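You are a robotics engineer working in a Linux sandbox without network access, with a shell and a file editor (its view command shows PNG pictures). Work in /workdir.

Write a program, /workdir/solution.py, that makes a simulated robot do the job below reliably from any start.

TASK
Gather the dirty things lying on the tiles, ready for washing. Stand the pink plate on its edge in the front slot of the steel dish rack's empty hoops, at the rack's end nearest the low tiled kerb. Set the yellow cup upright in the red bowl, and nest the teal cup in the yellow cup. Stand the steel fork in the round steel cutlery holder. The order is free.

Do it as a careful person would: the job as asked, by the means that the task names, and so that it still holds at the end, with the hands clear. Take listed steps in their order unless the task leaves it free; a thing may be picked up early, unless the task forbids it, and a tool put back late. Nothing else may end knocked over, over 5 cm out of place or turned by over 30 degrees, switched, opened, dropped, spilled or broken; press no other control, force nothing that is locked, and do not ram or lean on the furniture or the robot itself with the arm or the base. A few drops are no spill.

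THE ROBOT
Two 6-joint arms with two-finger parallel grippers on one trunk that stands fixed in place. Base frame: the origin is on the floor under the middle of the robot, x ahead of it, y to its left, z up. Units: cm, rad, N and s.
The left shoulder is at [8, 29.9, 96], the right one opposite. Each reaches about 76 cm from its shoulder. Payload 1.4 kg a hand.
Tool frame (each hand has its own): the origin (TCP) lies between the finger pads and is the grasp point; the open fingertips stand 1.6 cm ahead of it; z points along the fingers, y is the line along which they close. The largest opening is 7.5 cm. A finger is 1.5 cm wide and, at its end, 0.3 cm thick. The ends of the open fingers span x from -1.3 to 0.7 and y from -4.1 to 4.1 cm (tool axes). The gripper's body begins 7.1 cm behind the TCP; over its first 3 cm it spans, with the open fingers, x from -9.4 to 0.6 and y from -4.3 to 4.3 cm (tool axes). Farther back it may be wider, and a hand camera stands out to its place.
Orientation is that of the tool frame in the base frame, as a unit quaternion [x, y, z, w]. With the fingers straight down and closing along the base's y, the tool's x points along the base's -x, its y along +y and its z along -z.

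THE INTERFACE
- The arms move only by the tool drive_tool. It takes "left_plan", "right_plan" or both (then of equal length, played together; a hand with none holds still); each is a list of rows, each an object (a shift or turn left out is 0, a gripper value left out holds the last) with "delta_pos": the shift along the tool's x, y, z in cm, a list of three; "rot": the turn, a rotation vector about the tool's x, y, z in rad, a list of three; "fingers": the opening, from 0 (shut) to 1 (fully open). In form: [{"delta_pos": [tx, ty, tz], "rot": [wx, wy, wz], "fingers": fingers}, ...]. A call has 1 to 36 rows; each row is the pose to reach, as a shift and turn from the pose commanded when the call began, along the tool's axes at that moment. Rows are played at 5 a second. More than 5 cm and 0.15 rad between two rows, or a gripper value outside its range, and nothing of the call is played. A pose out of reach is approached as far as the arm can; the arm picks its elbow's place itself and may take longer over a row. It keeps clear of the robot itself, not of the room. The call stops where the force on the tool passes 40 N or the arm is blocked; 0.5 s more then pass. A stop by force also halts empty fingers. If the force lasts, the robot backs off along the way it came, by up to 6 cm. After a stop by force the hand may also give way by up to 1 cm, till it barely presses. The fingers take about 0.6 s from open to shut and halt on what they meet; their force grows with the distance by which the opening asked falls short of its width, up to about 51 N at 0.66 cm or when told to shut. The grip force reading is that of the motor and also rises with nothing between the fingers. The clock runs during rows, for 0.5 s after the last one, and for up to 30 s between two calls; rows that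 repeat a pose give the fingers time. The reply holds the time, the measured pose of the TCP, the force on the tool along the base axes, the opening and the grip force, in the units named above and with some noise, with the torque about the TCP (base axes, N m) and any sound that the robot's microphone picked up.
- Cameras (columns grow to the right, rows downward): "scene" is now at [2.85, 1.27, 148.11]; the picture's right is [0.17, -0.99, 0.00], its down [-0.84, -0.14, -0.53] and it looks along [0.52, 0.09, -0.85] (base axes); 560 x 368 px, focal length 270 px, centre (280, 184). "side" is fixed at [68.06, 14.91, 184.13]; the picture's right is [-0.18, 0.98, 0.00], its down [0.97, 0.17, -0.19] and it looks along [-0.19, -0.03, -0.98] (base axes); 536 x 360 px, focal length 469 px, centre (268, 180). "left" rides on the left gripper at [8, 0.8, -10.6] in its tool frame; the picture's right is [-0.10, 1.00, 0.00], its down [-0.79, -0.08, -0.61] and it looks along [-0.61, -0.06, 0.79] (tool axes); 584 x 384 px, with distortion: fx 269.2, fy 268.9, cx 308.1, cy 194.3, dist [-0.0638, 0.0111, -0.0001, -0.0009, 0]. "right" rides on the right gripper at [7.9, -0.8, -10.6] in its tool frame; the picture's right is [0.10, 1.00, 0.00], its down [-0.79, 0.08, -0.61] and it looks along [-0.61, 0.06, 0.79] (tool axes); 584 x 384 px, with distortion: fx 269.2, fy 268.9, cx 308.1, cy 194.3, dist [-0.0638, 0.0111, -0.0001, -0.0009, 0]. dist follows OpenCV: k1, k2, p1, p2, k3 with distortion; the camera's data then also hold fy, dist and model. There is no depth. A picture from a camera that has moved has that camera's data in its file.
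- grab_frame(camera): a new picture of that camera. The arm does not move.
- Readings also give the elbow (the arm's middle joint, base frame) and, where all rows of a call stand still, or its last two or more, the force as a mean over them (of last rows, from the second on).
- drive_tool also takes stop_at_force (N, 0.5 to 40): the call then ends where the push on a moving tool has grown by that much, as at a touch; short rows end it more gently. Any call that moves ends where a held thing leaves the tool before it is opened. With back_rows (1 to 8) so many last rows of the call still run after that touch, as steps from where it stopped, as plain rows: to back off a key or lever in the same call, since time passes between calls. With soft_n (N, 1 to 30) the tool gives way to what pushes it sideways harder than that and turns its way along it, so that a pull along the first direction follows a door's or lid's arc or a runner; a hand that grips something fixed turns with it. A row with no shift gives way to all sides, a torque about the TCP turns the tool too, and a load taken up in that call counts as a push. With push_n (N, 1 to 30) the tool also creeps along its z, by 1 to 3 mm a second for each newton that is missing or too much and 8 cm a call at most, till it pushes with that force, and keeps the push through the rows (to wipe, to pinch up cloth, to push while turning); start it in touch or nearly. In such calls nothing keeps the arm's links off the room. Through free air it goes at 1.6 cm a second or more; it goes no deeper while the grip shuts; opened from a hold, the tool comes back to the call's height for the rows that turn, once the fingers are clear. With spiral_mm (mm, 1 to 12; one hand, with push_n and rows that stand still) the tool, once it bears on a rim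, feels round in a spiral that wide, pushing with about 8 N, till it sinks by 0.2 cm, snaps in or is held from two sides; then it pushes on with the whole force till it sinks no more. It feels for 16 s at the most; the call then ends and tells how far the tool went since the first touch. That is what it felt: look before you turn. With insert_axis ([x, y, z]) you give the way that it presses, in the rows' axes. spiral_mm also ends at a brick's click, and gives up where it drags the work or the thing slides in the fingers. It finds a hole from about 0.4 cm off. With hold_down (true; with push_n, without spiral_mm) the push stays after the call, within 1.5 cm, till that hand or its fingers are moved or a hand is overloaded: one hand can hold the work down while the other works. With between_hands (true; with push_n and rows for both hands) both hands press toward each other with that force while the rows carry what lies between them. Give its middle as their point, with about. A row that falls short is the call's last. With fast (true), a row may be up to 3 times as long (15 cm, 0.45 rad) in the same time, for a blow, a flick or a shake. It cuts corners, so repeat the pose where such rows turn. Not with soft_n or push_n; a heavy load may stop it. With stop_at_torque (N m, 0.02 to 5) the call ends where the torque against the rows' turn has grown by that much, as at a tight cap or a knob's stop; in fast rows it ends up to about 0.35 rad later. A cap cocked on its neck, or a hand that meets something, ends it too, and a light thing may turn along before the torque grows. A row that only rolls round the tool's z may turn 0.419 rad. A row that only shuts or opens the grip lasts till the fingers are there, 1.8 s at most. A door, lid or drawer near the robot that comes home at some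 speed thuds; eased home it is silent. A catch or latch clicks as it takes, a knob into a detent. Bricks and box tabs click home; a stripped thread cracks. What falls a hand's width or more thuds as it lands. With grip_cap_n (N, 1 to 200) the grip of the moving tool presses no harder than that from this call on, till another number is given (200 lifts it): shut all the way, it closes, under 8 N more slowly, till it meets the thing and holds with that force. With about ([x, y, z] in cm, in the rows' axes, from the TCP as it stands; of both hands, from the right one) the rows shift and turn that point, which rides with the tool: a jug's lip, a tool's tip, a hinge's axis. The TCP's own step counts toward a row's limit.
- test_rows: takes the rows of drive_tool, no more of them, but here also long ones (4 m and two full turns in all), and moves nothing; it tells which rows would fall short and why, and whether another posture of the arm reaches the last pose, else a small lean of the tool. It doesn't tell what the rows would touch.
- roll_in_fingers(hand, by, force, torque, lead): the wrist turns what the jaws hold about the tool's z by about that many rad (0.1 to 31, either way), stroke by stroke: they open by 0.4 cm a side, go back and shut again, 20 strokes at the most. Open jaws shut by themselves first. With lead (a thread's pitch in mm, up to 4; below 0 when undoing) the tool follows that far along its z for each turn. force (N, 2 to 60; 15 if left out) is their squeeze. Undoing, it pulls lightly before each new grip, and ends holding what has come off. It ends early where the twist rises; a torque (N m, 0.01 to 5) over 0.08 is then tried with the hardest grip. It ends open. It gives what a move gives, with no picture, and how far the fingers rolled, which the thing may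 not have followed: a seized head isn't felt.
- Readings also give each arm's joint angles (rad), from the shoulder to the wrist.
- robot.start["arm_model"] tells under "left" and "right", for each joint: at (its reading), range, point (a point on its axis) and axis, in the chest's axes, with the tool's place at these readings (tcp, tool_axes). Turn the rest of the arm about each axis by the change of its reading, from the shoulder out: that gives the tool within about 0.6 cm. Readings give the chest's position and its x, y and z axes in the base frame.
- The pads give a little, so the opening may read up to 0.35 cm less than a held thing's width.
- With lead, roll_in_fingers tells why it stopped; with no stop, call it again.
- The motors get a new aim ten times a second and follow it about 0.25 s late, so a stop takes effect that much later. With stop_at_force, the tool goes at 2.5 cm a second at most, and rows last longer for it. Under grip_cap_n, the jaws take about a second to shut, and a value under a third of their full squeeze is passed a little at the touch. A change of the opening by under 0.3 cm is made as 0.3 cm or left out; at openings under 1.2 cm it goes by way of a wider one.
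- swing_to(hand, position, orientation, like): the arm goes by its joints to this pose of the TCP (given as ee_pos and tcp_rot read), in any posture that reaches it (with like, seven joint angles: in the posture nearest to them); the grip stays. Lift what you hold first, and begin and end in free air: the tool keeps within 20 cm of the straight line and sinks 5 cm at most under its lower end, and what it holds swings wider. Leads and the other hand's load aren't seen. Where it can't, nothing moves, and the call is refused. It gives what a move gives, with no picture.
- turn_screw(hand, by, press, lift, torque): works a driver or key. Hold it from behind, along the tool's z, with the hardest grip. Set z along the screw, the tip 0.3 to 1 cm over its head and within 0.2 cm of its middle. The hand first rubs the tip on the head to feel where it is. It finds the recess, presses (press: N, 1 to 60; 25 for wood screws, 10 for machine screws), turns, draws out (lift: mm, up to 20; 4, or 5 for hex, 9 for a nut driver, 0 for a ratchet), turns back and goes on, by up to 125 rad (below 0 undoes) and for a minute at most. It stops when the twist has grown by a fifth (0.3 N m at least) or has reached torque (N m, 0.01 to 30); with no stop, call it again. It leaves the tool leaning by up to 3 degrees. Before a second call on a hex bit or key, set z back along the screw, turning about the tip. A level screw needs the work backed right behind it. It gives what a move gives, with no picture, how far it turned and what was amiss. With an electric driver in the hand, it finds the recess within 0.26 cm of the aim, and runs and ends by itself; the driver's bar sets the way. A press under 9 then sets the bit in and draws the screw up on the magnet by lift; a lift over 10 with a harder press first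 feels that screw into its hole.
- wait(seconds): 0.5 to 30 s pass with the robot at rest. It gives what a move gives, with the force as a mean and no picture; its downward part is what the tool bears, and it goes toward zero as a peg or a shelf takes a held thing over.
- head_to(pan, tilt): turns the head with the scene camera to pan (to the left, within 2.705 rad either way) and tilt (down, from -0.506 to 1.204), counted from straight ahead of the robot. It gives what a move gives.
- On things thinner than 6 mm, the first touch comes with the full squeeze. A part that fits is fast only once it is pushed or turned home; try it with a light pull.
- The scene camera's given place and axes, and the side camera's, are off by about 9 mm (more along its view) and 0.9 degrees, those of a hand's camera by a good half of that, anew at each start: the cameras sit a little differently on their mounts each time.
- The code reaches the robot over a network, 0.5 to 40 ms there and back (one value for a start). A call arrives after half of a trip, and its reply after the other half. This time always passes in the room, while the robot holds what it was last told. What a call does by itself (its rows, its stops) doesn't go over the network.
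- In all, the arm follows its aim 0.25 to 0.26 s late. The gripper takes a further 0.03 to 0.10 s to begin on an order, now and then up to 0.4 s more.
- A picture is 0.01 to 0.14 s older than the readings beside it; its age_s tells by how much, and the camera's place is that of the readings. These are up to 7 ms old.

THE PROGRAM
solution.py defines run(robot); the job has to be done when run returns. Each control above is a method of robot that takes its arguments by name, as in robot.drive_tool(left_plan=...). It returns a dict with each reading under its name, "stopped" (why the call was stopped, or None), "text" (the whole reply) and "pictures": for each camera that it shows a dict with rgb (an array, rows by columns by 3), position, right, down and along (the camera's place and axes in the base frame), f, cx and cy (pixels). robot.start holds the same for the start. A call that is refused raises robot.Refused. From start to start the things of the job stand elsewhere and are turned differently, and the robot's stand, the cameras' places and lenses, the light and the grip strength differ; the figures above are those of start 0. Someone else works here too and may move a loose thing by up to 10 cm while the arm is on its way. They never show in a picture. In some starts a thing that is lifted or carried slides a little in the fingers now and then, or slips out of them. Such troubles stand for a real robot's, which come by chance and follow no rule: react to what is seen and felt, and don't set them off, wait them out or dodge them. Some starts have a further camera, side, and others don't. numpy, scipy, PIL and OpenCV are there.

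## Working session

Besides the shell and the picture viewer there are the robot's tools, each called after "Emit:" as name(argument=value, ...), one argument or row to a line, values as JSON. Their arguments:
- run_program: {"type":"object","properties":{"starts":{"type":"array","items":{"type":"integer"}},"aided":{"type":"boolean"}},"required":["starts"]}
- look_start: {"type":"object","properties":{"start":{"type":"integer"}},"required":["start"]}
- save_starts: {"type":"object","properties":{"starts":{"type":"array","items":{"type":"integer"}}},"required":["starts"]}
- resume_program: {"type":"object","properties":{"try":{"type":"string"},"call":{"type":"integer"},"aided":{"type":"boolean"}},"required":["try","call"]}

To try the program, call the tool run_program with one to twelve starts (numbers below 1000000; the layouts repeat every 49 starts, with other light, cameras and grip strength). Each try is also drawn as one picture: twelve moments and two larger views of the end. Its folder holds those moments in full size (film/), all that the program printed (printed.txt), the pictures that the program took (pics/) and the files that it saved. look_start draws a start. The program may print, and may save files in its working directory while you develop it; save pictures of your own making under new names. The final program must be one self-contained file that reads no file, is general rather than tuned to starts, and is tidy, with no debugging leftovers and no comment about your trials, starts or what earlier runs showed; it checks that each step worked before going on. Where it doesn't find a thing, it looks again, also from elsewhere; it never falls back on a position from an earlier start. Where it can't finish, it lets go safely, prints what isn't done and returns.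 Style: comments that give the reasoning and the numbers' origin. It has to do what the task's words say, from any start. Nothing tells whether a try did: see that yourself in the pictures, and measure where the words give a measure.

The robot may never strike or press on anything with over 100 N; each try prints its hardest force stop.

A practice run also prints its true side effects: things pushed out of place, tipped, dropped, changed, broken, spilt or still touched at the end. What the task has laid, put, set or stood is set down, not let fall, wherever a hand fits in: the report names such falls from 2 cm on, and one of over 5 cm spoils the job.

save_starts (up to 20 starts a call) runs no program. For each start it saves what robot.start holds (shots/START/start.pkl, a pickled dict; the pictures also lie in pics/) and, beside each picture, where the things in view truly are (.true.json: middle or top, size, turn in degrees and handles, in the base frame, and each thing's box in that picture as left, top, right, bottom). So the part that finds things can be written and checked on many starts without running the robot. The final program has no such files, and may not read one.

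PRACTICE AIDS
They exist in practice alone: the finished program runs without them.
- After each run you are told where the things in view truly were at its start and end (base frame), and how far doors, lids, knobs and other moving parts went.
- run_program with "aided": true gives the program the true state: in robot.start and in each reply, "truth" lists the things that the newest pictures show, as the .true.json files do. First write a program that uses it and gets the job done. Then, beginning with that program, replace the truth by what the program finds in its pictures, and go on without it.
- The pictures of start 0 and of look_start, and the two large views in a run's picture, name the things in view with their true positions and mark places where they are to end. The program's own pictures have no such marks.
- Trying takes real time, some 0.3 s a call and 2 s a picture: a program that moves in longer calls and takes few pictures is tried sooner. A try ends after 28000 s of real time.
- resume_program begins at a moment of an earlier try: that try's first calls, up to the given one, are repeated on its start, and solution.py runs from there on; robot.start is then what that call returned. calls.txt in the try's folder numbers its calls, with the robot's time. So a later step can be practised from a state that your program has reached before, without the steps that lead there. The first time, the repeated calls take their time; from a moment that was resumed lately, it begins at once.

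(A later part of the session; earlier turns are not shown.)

Emit:
run_program(
  starts=[762749,616360,144324,40,41,42,43,44,45,46,47,48],
)

```text
start 762749: the program ran to its end; ended at 227 s after 128 calls; force stops 0; side effects: none; picture: runs/078_start762749/film.png
truly, at the start (base frame, cm): pink plate middle [49.9, 18.2, 76.7], turned 2.0 degrees; left front plate slot top [76.2, 11.5, 84.5], turned -87.0 degrees; yellow cup middle [52.3, -2.8, 79.0], turned -87.0 degrees; dirty bowl top [26.4, 24.5, 76.0], turned -91.0 degrees; teal cup middle [41.4, -0.5, 79.0], turned -113.0 degrees; dirty cup top [52.3, -2.8, 75.6], turned -87.0 degrees; fork middle [25.4, -6.2, 76.1], turned -31.0 degrees; spoon holder top [46.8, -15.1, 75.4], turned -87.0 degrees; steel spoon holder middle [46.8, -15.1, 80.8], turned -87.0 degrees; steel wok turner middle [51.9, -48.7, 85.1], turned -155.0 degrees; big wash pot middle [43.2, -52.9, 81.3], turned -100.0 degrees; blue scouring sponge middle [61.7, -20.4, 75.9]; red bowl middle [26.4, 24.5, 78.2], turned -91.0 degrees; small white bowl middle [77.2, -14.1, 92.6], turned 13.0 degrees; mint green pan middle [76.0, -13.5, 88.8], turned 155.0 degrees
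truly, at the end (base frame, cm): pink plate middle [77.4, 11.3, 94.5], turned 113.0 degrees; left front plate slot top [76.2, 11.5, 84.5], turned -87.0 degrees; yellow cup middle [26.8, 24.3, 80.0], turned -131.0 degrees; dirty bowl top [26.4, 24.5, 76.0], turned -91.0 degrees; teal cup middle [26.8, 24.3, 84.5], turned -28.0 degrees; dirty cup top [26.8, 24.3, 76.6], turned -131.0 degrees; fork middle [48.6, -15.1, 83.3], turned -178.0 degrees; spoon holder top [46.8, -15.1, 75.4], turned -88.0 degrees; red bowl middle [26.4, 24.5, 78.2], turned -91.0 degrees; big wash pot middle [43.2, -52.9, 81.3], turned -100.0 degrees; steel wok turner middle [51.9, -48.7, 85.1], turned -155.0 degrees; white soap tub middle [44.3, -82.3, 107.6], turned 21.0 degrees
truly, parts that move: blue tap lever turns from 0 (shut) to 90 (open) degrees: 0 at the start, 0 to 0 on the way, 0 at the end
All four things are in their places.

start 616360: the program ran to its end; ended at 211 s after 116 calls; force stops 0; side effects: none; picture: runs/078_start616360/film.png
truly, at the start (base frame, cm): pink plate middle [53.5, 22.6, 76.7], turned 6.0 degrees; left front plate slot top [77.8, 20.8, 84.5], turned -84.0 degrees; yellow cup middle [54.8, 5.0, 79.0], turned -84.0 degrees; dirty bowl top [29.2, 22.4, 76.0], turned -170.0 degrees; teal cup middle [32.2, 4.1, 79.0], turned 43.0 degrees; dirty cup top [54.8, 5.0, 75.6], turned -84.0 degrees; fork middle [37.6, -13.3, 76.1], turned -105.0 degrees; spoon holder top [50.4, -10.6, 75.4], turned 28.0 degrees; big wash pot middle [49.0, -45.5, 81.3], turned -97.0 degrees; steel wok turner middle [57.4, -40.8, 85.1], turned -151.0 degrees; steel spoon holder middle [50.4, -10.6, 80.8], turned 28.0 degrees; red bowl middle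 [29.2, 22.4, 78.2], turned -170.0 degrees; blue scouring sponge middle [65.4, -11.9, 75.9]
truly, at the end (base frame, cm): pink plate middle [79.0, 20.8, 94.4], turned 156.0 degrees; left front plate slot top [77.8, 20.8, 84.5], turned -84.0 degrees; yellow cup middle [29.6, 23.0, 80.0], turned 27.0 degrees; dirty bowl top [29.2, 22.4, 76.0], turned -170.0 degrees; teal cup middle [29.6, 23.0, 84.5], turned 104.0 degrees; dirty cup top [29.6, 23.0, 76.6], turned 27.0 degrees; fork middle [52.3, -10.6, 83.3], turned -175.0 degrees; spoon holder top [50.5, -10.6, 75.4], turned 27.0 degrees; red bowl middle [29.2, 22.4, 78.2], turned -170.0 degrees; big wash pot middle [49.0, -45.5, 81.3], turned -97.0 degrees
All four things are in their places.

start 144324: the program ran to its end; ended at 282 s after 143 calls; force stops 0; side effects: none; picture: runs/078_start144324/film.png
truly, at the start (base frame, cm): pink plate middle [51.8, 20.0, 76.7], turned 83.0 degrees; left front plate slot top [78.3, 13.9, 84.5], turned -90.0 degrees; yellow cup middle [53.8, 0.6, 79.0], turned -90.0 degrees; dirty bowl top [28.1, 9.4, 76.0], turned 86.0 degrees; teal cup middle [42.8, 0.2, 79.0], turned 168.0 degrees; dirty cup top [53.8, 0.6, 75.6], turned -90.0 degrees; fork middle [34.3, -19.3, 76.1], turned 114.0 degrees; spoon holder top [48.4, -13.6, 75.4], turned 100.0 degrees; steel wok turner middle [51.6, -45.2, 85.1], turned -157.0 degrees; steel spoon holder middle [48.4, -13.6, 80.8], turned 100.0 degrees; big wash pot middle [42.8, -49.1, 81.3], turned -103.0 degrees; blue scouring sponge middle [62.6, -17.3, 75.9]; red bowl middle [28.1, 9.4, 78.2], turned 86.0 degrees; small white bowl middle [78.3, -11.6, 92.6], turned 11.0 degrees; mint green pan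 middle [77.1, -11.0, 88.8], turned 153.0 degrees
truly, at the end (base frame, cm): pink plate middle [79.5, 13.8, 94.4], turned -79.0 degrees; left front plate slot top [78.3, 13.9, 84.5], turned -90.0 degrees; yellow cup middle [28.3, 9.4, 80.0], turned -174.0 degrees; dirty bowl top [28.1, 9.4, 76.0], turned 86.0 degrees; teal cup middle [28.3, 9.4, 84.5], turned 160.0 degrees; dirty cup top [28.3, 9.4, 76.6], turned -174.0 degrees; fork middle [50.2, -14.1, 83.3], turned 160.0 degrees; spoon holder top [48.5, -13.6, 75.4], turned 100.0 degrees; big wash pot middle [42.8, -49.1, 81.3], turned -103.0 degrees; steel wok turner middle [51.6, -45.2, 85.1], turned -157.0 degrees; white soap tub middle [42.7, -78.5, 107.6], turned 18.0 degrees
All four things are in their places.

start 40: the program ran to its end; ended at 254 s after 137 calls; force stops 0; side effects: none; picture: runs/078_start40/film.png
truly, at the start (base frame, cm): pink plate middle [54.5, 15.2, 76.7], turned -82.0 degrees; left front plate slot top [80.3, 9.5, 84.5], turned -90.0 degrees; yellow cup middle [55.6, -3.6, 79.0], turned -90.0 degrees; dirty bowl top [29.9, 15.8, 76.0], turned -93.0 degrees; teal cup middle [43.6, -2.5, 79.0], turned -90.0 degrees; dirty cup top [55.6, -3.6, 75.6], turned -90.0 degrees; fork middle [30.8, -11.9, 76.1], turned -131.0 degrees; spoon holder top [49.4, -16.3, 75.4], turned 73.0 degrees; red bowl middle [29.9, 15.8, 78.2], turned -93.0 degrees; steel spoon holder middle [49.4, -16.3, 80.8], turned 73.0 degrees
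truly, at the end (base frame, cm): pink plate middle [81.5, 9.4, 94.4], turned 147.0 degrees; left front plate slot top [80.3, 9.5, 84.5], turned -90.0 degrees; yellow cup middle [29.0, 16.0, 80.0], turned -42.0 degrees; dirty bowl top [29.9, 15.8, 76.0], turned -93.0 degrees; teal cup middle [29.0, 16.0, 84.5], turned -68.0 degrees; dirty cup top [29.0, 16.0, 76.6], turned -42.0 degrees; fork middle [51.2, -16.5, 83.3], turned 178.0 degrees; spoon holder top [49.4, -16.3, 75.4], turned 73.0 degrees; big wash pot middle [44.0, -53.1, 81.3], turned -103.0 degrees; steel wok turner middle [52.9, -49.3, 85.1], turned -158.0 degrees; white soap tub middle [43.6, -82.5, 107.6], turned 18.0 degrees
teal cup: the teal cup does not go down into the yellow cup
All four things are in their places.

start 41: the program ran to its end; ended at 306 s after 162 calls; force stops 0; side effects: none; picture: runs/078_start41/film.png
truly, at the start (base frame, cm): pink plate middle [41.7, 32.5, 76.7], turned 39.0 degrees; left front plate slot top [65.1, 48.5, 84.5], turned -42.0 degrees; yellow cup middle [58.8, 21.3, 79.0], turned -42.0 degrees; dirty bowl top [31.4, 11.7, 76.0], turned 143.0 degrees; teal cup middle [45.5, 2.9, 79.0], turned 42.0 degrees; dirty cup top [58.8, 21.3, 75.6], turned -42.0 degrees; fork middle [57.7, -9.5, 76.1], turned 82.0 degrees; spoon holder top [64.4, 9.9, 75.4], turned -45.0 degrees; plaster chip middle [19.1, 82.3, 75.1], turned 28.0 degrees; red bowl middle [31.4, 11.7, 78.2], turned 143.0 degrees
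truly, at the end (base frame, cm): pink plate middle [65.8, 48.4, 95.1], turned -48.0 degrees; left front plate slot top [65.1, 48.5, 84.5], turned -42.0 degrees; yellow cup middle [31.8, 11.9, 80.0], turned 39.0 degrees; dirty bowl top [31.4, 11.7, 76.0], turned 143.0 degrees; teal cup middle [31.8, 11.9, 84.5], turned 39.0 degrees; dirty cup top [31.8, 11.9, 76.6], turned 39.0 degrees; fork middle [66.2, 9.5, 83.3], turned 170.0 degrees; spoon holder top [64.5, 9.9, 75.4], turned -45.0 degrees; red bowl middle [31.4, 11.7, 78.2], turned 143.0 degrees
fork: the right arm was stopped: stopped in row 4 (right hand): the held thing left the tool; the commanded pose is now the measured one
fork: the fingers missed the fork
All four things are in their places.

start 42: the program ran to its end; ended at 318 s after 165 calls; force stops 1, the hardest at 40 N; side effects: none; picture: runs/078_start42/film.png
truly, at the start (base frame, cm): pink plate middle [48.7, 21.1, 76.7], turned -88.0 degrees; left front plate slot top [78.5, 15.6, 84.5], turned -88.0 degrees; yellow cup middle [54.5, 1.4, 79.0], turned -88.0 degrees; dirty bowl top [26.8, 21.6, 76.0], turned 13.0 degrees; teal cup middle [42.3, 3.6, 79.0], turned -109.0 degrees; dirty cup top [54.5, 1.4, 75.6], turned -88.0 degrees; fork middle [25.5, -2.5, 76.1], turned -61.0 degrees; spoon holder top [49.0, -10.9, 75.4], turned -88.0 degrees; steel wok turner middle [53.9, -44.5, 85.1], turned -155.0 degrees; big wash pot middle [45.1, -48.7, 81.3], turned -101.0 degrees; steel spoon holder middle [49.0, -10.9, 80.8], turned -88.0 degrees; blue scouring sponge middle [63.9, -16.2, 75.9]; red bowl middle [26.8, 21.6, 78.2], turned 13.0 degrees; small white bowl middle [79.4, -10.0, 92.6], turned 13.0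 degrees
truly, at the end (base frame, cm): pink plate middle [79.7, 15.3, 94.6], turned 82.0 degrees; left front plate slot top [78.5, 15.6, 84.5], turned -88.0 degrees; yellow cup middle [30.8, 21.5, 80.0], turned 179.0 degrees; dirty bowl top [30.4, 21.2, 76.0], turned -8.0 degrees; teal cup middle [30.8, 21.5, 85.0], turned -67.0 degrees; dirty cup top [30.8, 21.5, 76.6], turned 179.0 degrees; fork middle [50.6, -11.9, 83.3], turned 145.0 degrees; spoon holder top [49.0, -10.9, 75.4], turned -88.0 degrees; red bowl middle [30.4, 21.2, 78.2], turned -8.0 degrees; big wash pot middle [45.1, -48.7, 81.3], turned -101.0 degrees; steel wok turner middle [53.9, -44.5, 85.1], turned -155.0 degrees
truly, parts that move: blue tap lever turns from 0 (shut) to 90 (open) degrees: 0 at the start, 0 to 0 on the way, 0 at the end
yellow cup: the left arm was stopped: stopped in row 4 (left hand): the force on the tool passed its limit at 40 N (the readings are from after the stop); the commanded pose is now the measured one
fork: the fork is not where it was
All four things are in their places.

start 43: the program ran to its end; ended at 252 s after 130 calls; force stops 0; side effects: none; picture: runs/078_start43/film.png
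truly, at the start (base frame, cm): pink plate middle [52.9, 24.3, 76.7], turned -90.0 degrees; left front plate slot top [82.1, 19.3, 84.5], turned -83.0 degrees; yellow cup middle [54.9, 5.6, 79.0], turned 83.0 degrees; dirty bowl top [32.5, 17.4, 76.0], turned -83.0 degrees; teal cup middle [42.4, -0.8, 79.0], turned 79.0 degrees; dirty cup top [54.9, 5.6, 75.6], turned 83.0 degrees; fork middle [35.4, -20.2, 76.1], turned 48.0 degrees; spoon holder top [54.7, -9.3, 75.4], turned -83.0 degrees; big wash pot middle [53.7, -47.2, 81.3], turned -96.0 degrees; steel wok turner middle [62.1, -42.4, 85.1], turned -151.0 degrees; steel spoon holder middle [54.7, -9.3, 80.8], turned -83.0 degrees; blue scouring sponge middle [69.9, -13.5, 75.9]; red bowl middle [32.5, 17.4, 78.2], turned -83.0 degrees
truly, at the end (base frame, cm): pink plate middle [82.6, 18.9, 95.1], turned -99.0 degrees; left front plate slot top [82.1, 19.3, 84.5], turned -83.0 degrees; yellow cup middle [32.9, 18.2, 80.0], turned 29.0 degrees; dirty bowl top [32.5, 17.4, 76.0], turned -83.0 degrees; teal cup middle [32.9, 18.2, 84.5], turned 107.0 degrees; dirty cup top [32.9, 18.2, 76.6], turned 29.0 degrees; fork middle [58.0, -8.7, 84.5], turned -174.0 degrees; spoon holder top [54.7, -9.3, 75.4], turned -83.0 degrees; red bowl middle [32.5, 17.4, 78.2], turned -83.0 degrees
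All four things are in their places.

start 44: the program ran to its end; ended at 354 s after 164 calls; force stops 0; side effects: none; picture: runs/078_start44/film.png
truly, at the start (base frame, cm): pink plate middle [44.7, 25.2, 76.7], turned -46.0 degrees; left front plate slot top [70.6, 40.9, 84.5], turned -46.0 degrees; yellow cup middle [62.1, 14.3, 79.0], turned -46.0 degrees; dirty bowl top [34.7, 6.6, 76.0], turned -47.0 degrees; teal cup middle [48.2, -1.3, 79.0], turned 138.0 degrees; dirty cup top [62.1, 14.3, 75.6], turned -46.0 degrees; fork middle [57.1, -13.8, 76.1], turned -132.0 degrees; red bowl middle [34.7, 6.6, 78.2], turned -47.0 degrees; plaster chip middle [27.5, 78.3, 75.1], turned 24.0 degrees; steel spoon holder middle [73.4, -3.7, 80.8], turned 134.0 degrees
truly, at the end (base frame, cm): pink plate middle [71.7, 41.5, 94.5], turned -103.0 degrees; left front plate slot top [70.6, 40.9, 84.5], turned -46.0 degrees; yellow cup middle [34.9, 6.4, 80.0], turned -26.0 degrees; dirty bowl top [34.7, 6.6, 76.0], turned -47.0 degrees; teal cup middle [34.9, 6.4, 84.5], turned 102.0 degrees; dirty cup top [34.9, 6.4, 76.6], turned -26.0 degrees; fork middle [75.1, -4.8, 83.3], turned 141.0 degrees; spoon holder top [73.5, -3.7, 75.4], turned 133.0 degrees; red bowl middle [34.7, 6.6, 78.2], turned -47.0 degrees; sponge middle [-11.7, 75.1, 76.6]
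All four things are in their places.

start 45: the program ran to its end; ended at 287 s after 157 calls; force stops 0; side effects: none; picture: runs/078_start45/film.png
truly, at the start (base frame, cm): pink plate middle [51.9, 23.7, 76.7], turned -93.0 degrees; left front plate slot top [81.0, 15.4, 84.5], turned -93.0 degrees; yellow cup middle [55.8, 3.5, 79.0], turned -93.0 degrees; dirty bowl top [31.4, 23.6, 76.0], turned -88.0 degrees; teal cup middle [34.0, 6.7, 79.0], turned 43.0 degrees; dirty cup top [55.8, 3.5, 75.6], turned -93.0 degrees; fork middle [35.0, -11.0, 76.1], turned -105.0 degrees; spoon holder top [50.6, -8.9, 75.4], turned 1.0 degrees; steel wok turner middle [51.0, -42.1, 85.1], turned -161.0 degrees; big wash pot middle [41.9, -45.4, 81.3], turned -106.0 degrees; steel spoon holder middle [50.6, -8.9, 80.8], turned 1.0 degrees; blue scouring sponge middle [63.5, -14.9, 75.9]; red bowl middle [31.4, 23.6, 78.2], turned -88.0 degrees
truly, at the end (base frame, cm): pink plate middle [82.2, 15.2, 94.4], turned 65.0 degrees; left front plate slot top [81.0, 15.4, 84.5], turned -93.0 degrees; yellow cup middle [32.2, 23.7, 80.0], turned -111.0 degrees; dirty bowl top [31.4, 23.6, 76.0], turned -88.0 degrees; teal cup middle [32.2, 23.7, 84.5], turned 69.0 degrees; dirty cup top [32.2, 23.7, 76.6], turned -111.0 degrees; fork middle [52.5, -8.9, 83.3], turned 177.0 degrees; spoon holder top [50.7, -8.9, 75.4], turned 1.0 degrees; big wash pot middle [41.9, -45.4, 81.3], turned -106.0 degrees; steel wok turner middle [51.0, -42.1, 85.1], turned -161.0 degrees; steel spoon holder middle [50.7, -8.9, 80.8], turned 1.0 degrees; red bowl middle [31.4, 23.6, 78.2], turned -88.0 degrees; white soap tub middle [40.2, -74.8, 107.6], turned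 15.0 degrees
yellow cup: the yellow cup is not where it was
All four things are in their places.

start 46: the program ran to its end; ended at 382 s after 170 calls; force stops 0; side effects: none; picture: runs/078_start46/film.png
truly, at the start (base frame, cm): pink plate middle [47.1, 32.0, 76.7], turned 37.0 degrees; left front plate slot top [75.1, 44.3, 84.5], turned -51.0 degrees; yellow cup middle [64.4, 18.6, 79.0], turned -51.0 degrees; dirty bowl top [31.2, 16.7, 76.0], turned 41.0 degrees; teal cup middle [51.4, 4.2, 79.0], turned -72.0 degrees; dirty cup top [64.4, 18.6, 75.6], turned -51.0 degrees; fork middle [60.6, -10.0, 76.1], turned -45.0 degrees; red bowl middle [31.2, 16.7, 78.2], turned 41.0 degrees
truly, at the end (base frame, cm): pink plate middle [75.7, 44.2, 95.1], turned -57.0 degrees; left front plate slot top [75.1, 44.3, 84.5], turned -51.0 degrees; yellow cup middle [31.5, 18.1, 80.0], turned 7.0 degrees; dirty bowl top [31.2, 16.7, 76.0], turned 41.0 degrees; teal cup middle [31.5, 18.0, 84.5], turned -70.0 degrees; dirty cup top [31.5, 18.1, 76.6], turned 7.0 degrees; fork middle [72.9, 0.6, 83.3], turned 160.0 degrees; red bowl middle [31.2, 16.7, 78.2], turned 41.0 degrees
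All four things are in their places.

start 47: the program ran to its end; ended at 237 s after 122 calls; force stops 0; side effects: none; picture: runs/078_start47/film.png
truly, at the start (base frame, cm): pink plate middle [41.7, 25.8, 76.7], turned -48.0 degrees; left front plate slot top [68.3, 40.4, 84.5], turned -48.0 degrees; yellow cup middle [58.8, 14.2, 79.0], turned -48.0 degrees; dirty bowl top [28.8, 10.3, 76.0], turned -48.0 degrees; teal cup middle [49.4, 8.5, 79.0], turned -169.0 degrees; dirty cup top [58.8, 14.2, 75.6], turned -48.0 degrees; fork middle [44.8, -10.5, 76.1], turned -37.0 degrees; spoon holder top [62.2, 1.3, 75.4], turned -48.0 degrees; steel spoon holder middle [62.2, 1.3, 80.8], turned -48.0 degrees; plaster chip middle [26.6, 79.5, 75.1], turned 22.0 degrees; red bowl middle [28.8, 10.3, 78.2], turned -48.0 degrees; big wash pot middle [83.3, -30.4, 81.3], turned -61.0 degrees
truly, at the end (base frame, cm): pink plate middle [68.9, 40.3, 95.1], turned -55.0 degrees; left front plate slot top [68.3, 40.4, 84.5], turned -48.0 degrees; yellow cup middle [28.7, 9.9, 80.0], turned -158.0 degrees; dirty bowl top [28.8, 10.3, 76.0], turned -48.0 degrees; teal cup middle [28.7, 9.8, 85.0], turned 63.0 degrees; dirty cup top [28.7, 9.9, 76.6], turned -158.0 degrees; fork middle [63.9, 2.1, 83.3], turned -159.0 degrees; spoon holder top [62.3, 1.3, 75.4], turned -47.0 degrees
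All four things are in their places.

start 48: the program ran to its end; ended at 257 s after 140 calls; force stops 0; side effects: none; picture: runs/078_start48/film.png
truly, at the start (base frame, cm): pink plate middle [53.0, 38.1, 76.7], turned -55.0 degrees; left front plate slot top [75.5, 50.3, 84.5], turned -51.0 degrees; yellow cup middle [64.7, 24.6, 79.0], turned -51.0 degrees; dirty bowl top [39.5, 12.6, 76.0], turned -54.0 degrees; teal cup middle [56.3, 18.1, 79.0], turned -82.0 degrees; dirty cup top [64.7, 24.6, 75.6], turned -51.0 degrees; fork middle [54.3, -0.7, 76.1], turned 107.0 degrees; spoon holder top [68.3, 10.7, 75.4], turned -119.0 degrees; red bowl middle [39.5, 12.6, 78.2], turned -54.0 degrees
truly, at the end (base frame, cm): pink plate middle [76.1, 50.1, 95.1], turned 125.0 degrees; left front plate slot top [75.5, 50.3, 84.5], turned -51.0 degrees; yellow cup middle [39.4, 12.3, 80.0], turned -131.0 degrees; dirty bowl top [39.5, 12.6, 76.0], turned -54.0 degrees; teal cup middle [39.4, 12.3, 84.5], turned -105.0 degrees; dirty cup top [39.4, 12.3, 76.6], turned -131.0 degrees; fork middle [70.1, 10.2, 83.3], turned 158.0 degrees; spoon holder top [68.3, 10.7, 75.4], turned -119.0 degrees
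pink plate: the left arm was stopped: stopped in row 7 (left hand): the held thing left the tool; the commanded pose is now the measured one
All four things are in their places.
```

```bash
cd /workdir && cp -r src src_v78 && cp solution.py solution_v78.py && ls runs/078_start42/pics/*.png | head -14 | xargs -n1 basename | tr '\n' ' '; echo; sed -n 1,36p runs/078_start42/calls.txt | tr '\n' ';'; echo; ls runs/078_start40/pics/*.png | head -20 | xargs -n1 basename | tr '\n' ' '; python3 - <<'E'
import cv2,glob,numpy as np,os
def sheet(ps,out,cols=4,size=(438,288)):
    ims=[]
    for p in ps:
        im=cv2.resize(cv2.imread(p),size); cv2.putText(im,p.split('/')[1][4:]+' '+os.path.basename(p),(5,15),0,.5,(0,255,255),1); ims.append(im)
    while len(ims)%cols: ims.append(ims[0]*0)
    cv2.imwrite(out,np.vstack([np.hstack(ims[k:k+cols]) for k in range(0,len(ims),cols)]))
P=lambda s:[p for p in sorted(glob.glob(f'runs/078_start{s}/pics/*.png')) if '/000_' not in p]
sheet(P(42)[:8],'m0.png')
ims=[]
for s in range(40,49):
    p=sorted(glob.glob(f'runs/078_start{s}/pics/*_scene.png'))[-1]; im=cv2.imread(p); h,w=im.shape[:2]
    im=cv2.resize(im[int(h*.08):int(h*.85),int(w*.25):int(w*.75)],(440,440)); cv2.putText(im,str(s),(5,20),0,.7,(0,255,255),2); ims.append(im)
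cv2.imwrite('m1.png',np.vstack([np.hstack(ims[k:k+3]) for k in(0,3,6)]))
E
```

```text
000_left.png 000_right.png 000_scene.png 000_side.png 006_scene.png 009_left.png 011_left.png 014_left.png 016_left.png 029_left.png 046_scene.png 048_left.png 053_left.png 061_left.png 
1 2.9 s head_to;2 4.4 s drive_tool;3 7.1 s drive_tool;4 11.1 s drive_tool;5 11.2 s grab_frame;6 18.4 s drive_tool;7 18.4 s grab_frame;8 20.9 s drive_tool;9 20.9 s grab_frame;10 26.7 s drive_tool;11 26.7 s grab_frame;12 29.3 s drive_tool;13 29.3 s grab_frame;14 30.5 s drive_tool;15 31.2 s drive_tool;16 31.9 s drive_tool;17 32.7 s drive_tool;18 33.8 s drive_tool;19 34.7 s drive_tool;20 37.3 s drive_tool;21 38.8 s drive_tool;22 43.6 s drive_tool;23 43.7 s grab_frame;24 46.2 s drive_tool;25 47.1 s drive_tool;26 47.8 s drive_tool;27 49.1 s drive_tool;28 50.5 s drive_tool;29 52.1 s drive_tool;30 56.7 s drive_tool;31 58.6 s drive_tool;32 59.8 s drive_tool;33 61.5 s drive_tool;34 62.2 s drive_tool;35 63.8 s drive_tool;36 66.7 s drive_tool;
000_left.png 000_right.png 000_scene.png 000_side.png 005_scene.png 008_right.png 010_right.png 012_right.png 015_right.png 017_right.png 019_right.png 030_right.png 043_scene.png 046_left.png 048_left.png 051_left.png 059_left.png 077_scene.png 081_right.png 086_left.png 
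```

View /workdir/m0.png

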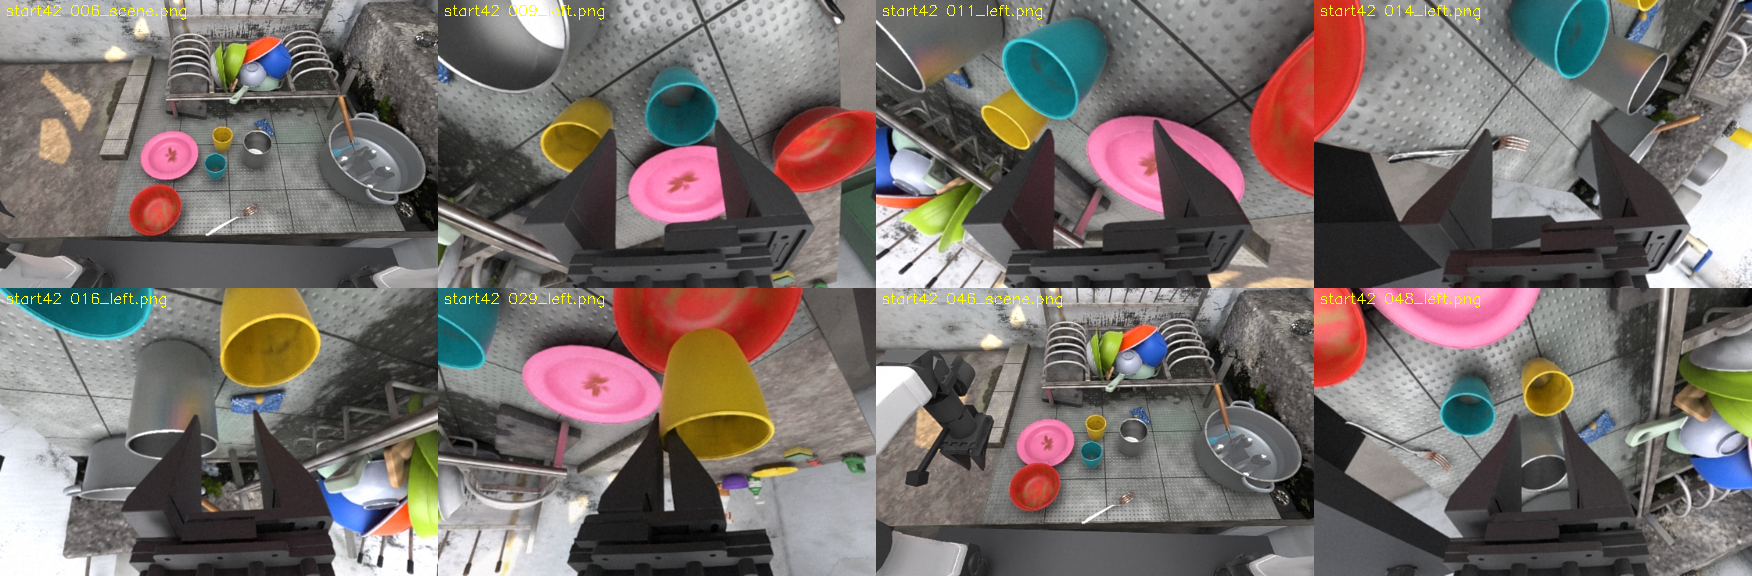

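View /workdir/m1.png

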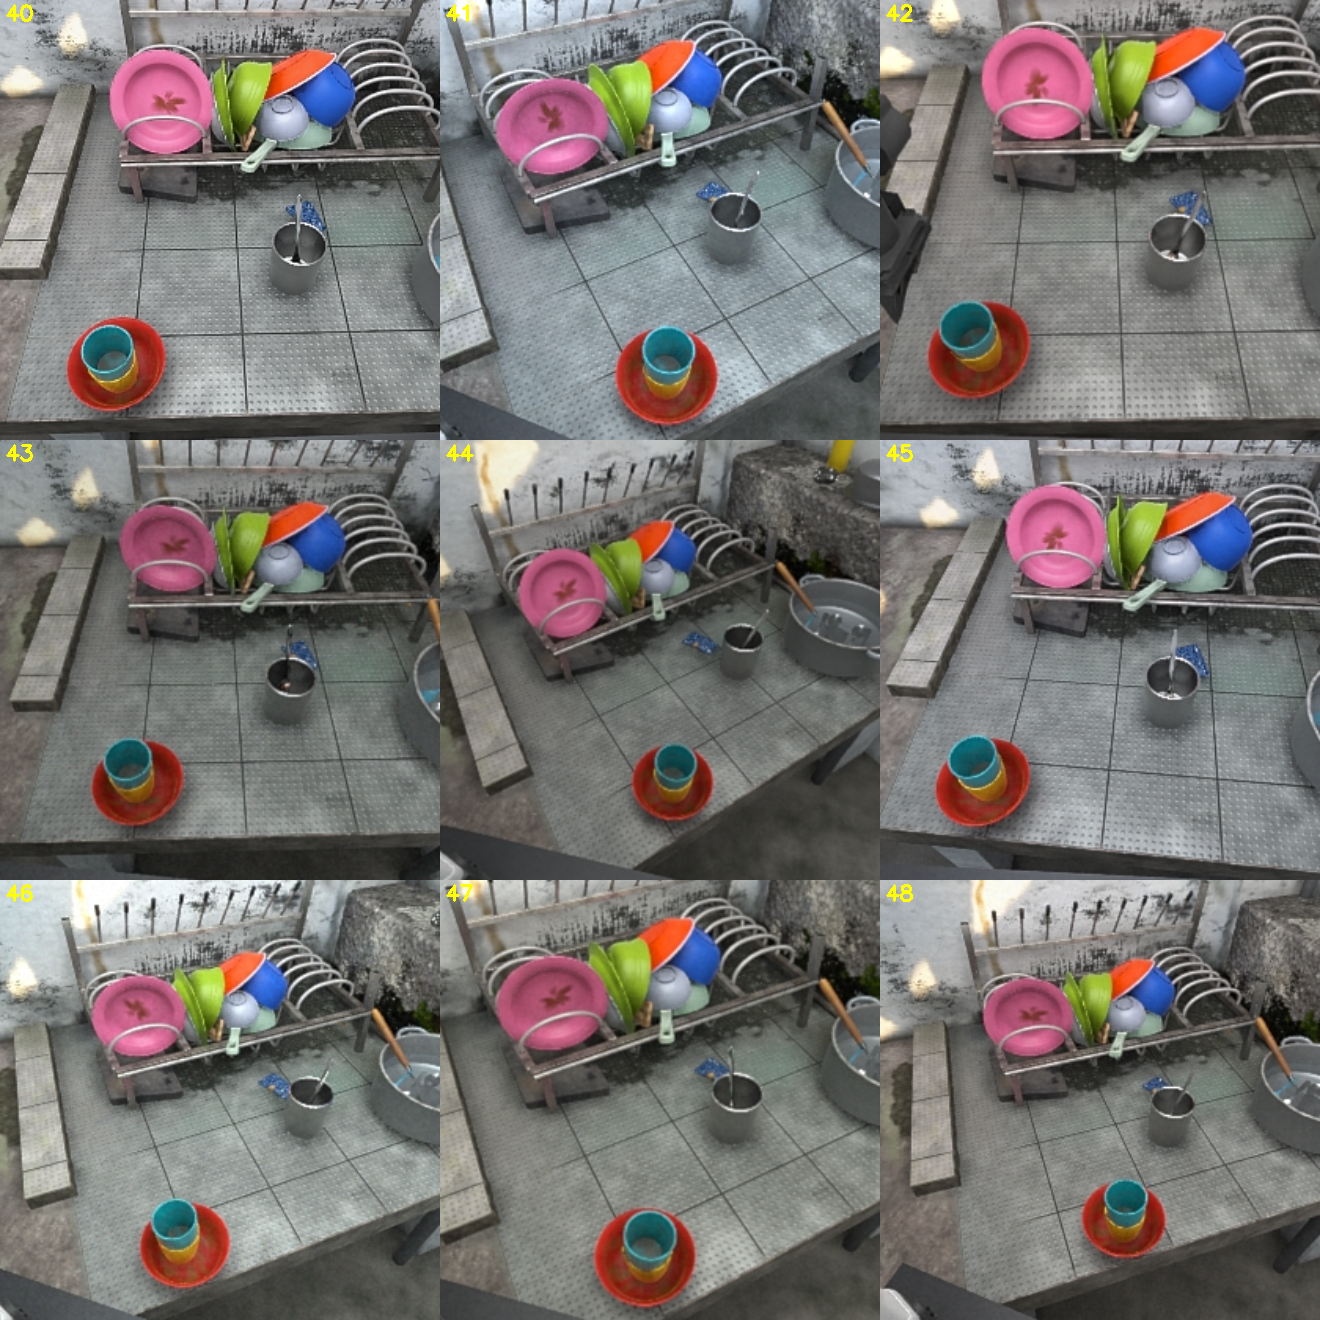

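```bash
cd /workdir && cmp solution.py solution_v78.py && echo same && wc -l solution.py && awk 'length>120' solution.py | wc -l && grep -nE "open\(|pickle|truth|imwrite|np\.save|np\.load" solution.py; ls runs | tail -15; cat runs/078_start42/printed.txt; sed -n 1,60p runs/078_start42/calls.txt
```

```text
same
2108 solution.py
0
077_start889577
077_start953753
077_start957374
078_start144324
078_start40
078_start41
078_start42
078_start43
078_start44
078_start45
078_start46
078_start47
078_start48
078_start616360
078_start762749
yellow cup: the left arm was stopped: stopped in row 4 (left hand): the force on the tool passed its limit at 40 N (the readings are from after the stop); the commanded pose is now the measured one
fork: the fork is not where it was
All four things are in their places.
1 2.9 s head_to
2 4.4 s drive_tool
3 7.1 s drive_tool
4 11.1 s drive_tool
5 11.2 s grab_frame
6 18.4 s drive_tool
7 18.4 s grab_frame
8 20.9 s drive_tool
9 20.9 s grab_frame
10 26.7 s drive_tool
11 26.7 s grab_frame
12 29.3 s drive_tool
13 29.3 s grab_frame
14 30.5 s drive_tool
15 31.2 s drive_tool
16 31.9 s drive_tool
17 32.7 s drive_tool
18 33.8 s drive_tool
19 34.7 s drive_tool
20 37.3 s drive_tool
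21 38.8 s drive_tool
22 43.6 s drive_tool
23 43.7 s grab_frame
24 46.2 s drive_tool
25 47.1 s drive_tool
26 47.8 s drive_tool
27 49.1 s drive_tool
28 50.5 s drive_tool
29 52.1 s drive_tool
30 56.7 s drive_tool
31 58.6 s drive_tool
32 59.8 s drive_tool
33 61.5 s drive_tool
34 62.2 s drive_tool
35 63.8 s drive_tool
36 66.7 s drive_tool
37 66.8 s grab_frame
38 70.6 s drive_tool
39 70.7 s grab_frame
40 77.7 s drive_tool
41 84.2 s drive_tool
42 84.3 s grab_frame
43 85.3 s drive_tool
44 86.5 s drive_tool
45 89.7 s drive_tool
46 91.3 s drive_tool
47 95.6 s drive_tool
48 95.6 s grab_frame
49 97.5 s drive_tool
50 98.3 s drive_tool
51 99.4 s drive_tool
52 100.5 s drive_tool
53 102.0 s drive_tool
54 105.6 s drive_tool
55 105.6 s grab_frame
56 110.8 s drive_tool
57 110.8 s grab_frame
58 112.0 s drive_tool
59 112.7 s drive_tool
60 113.8 s drive_tool
```

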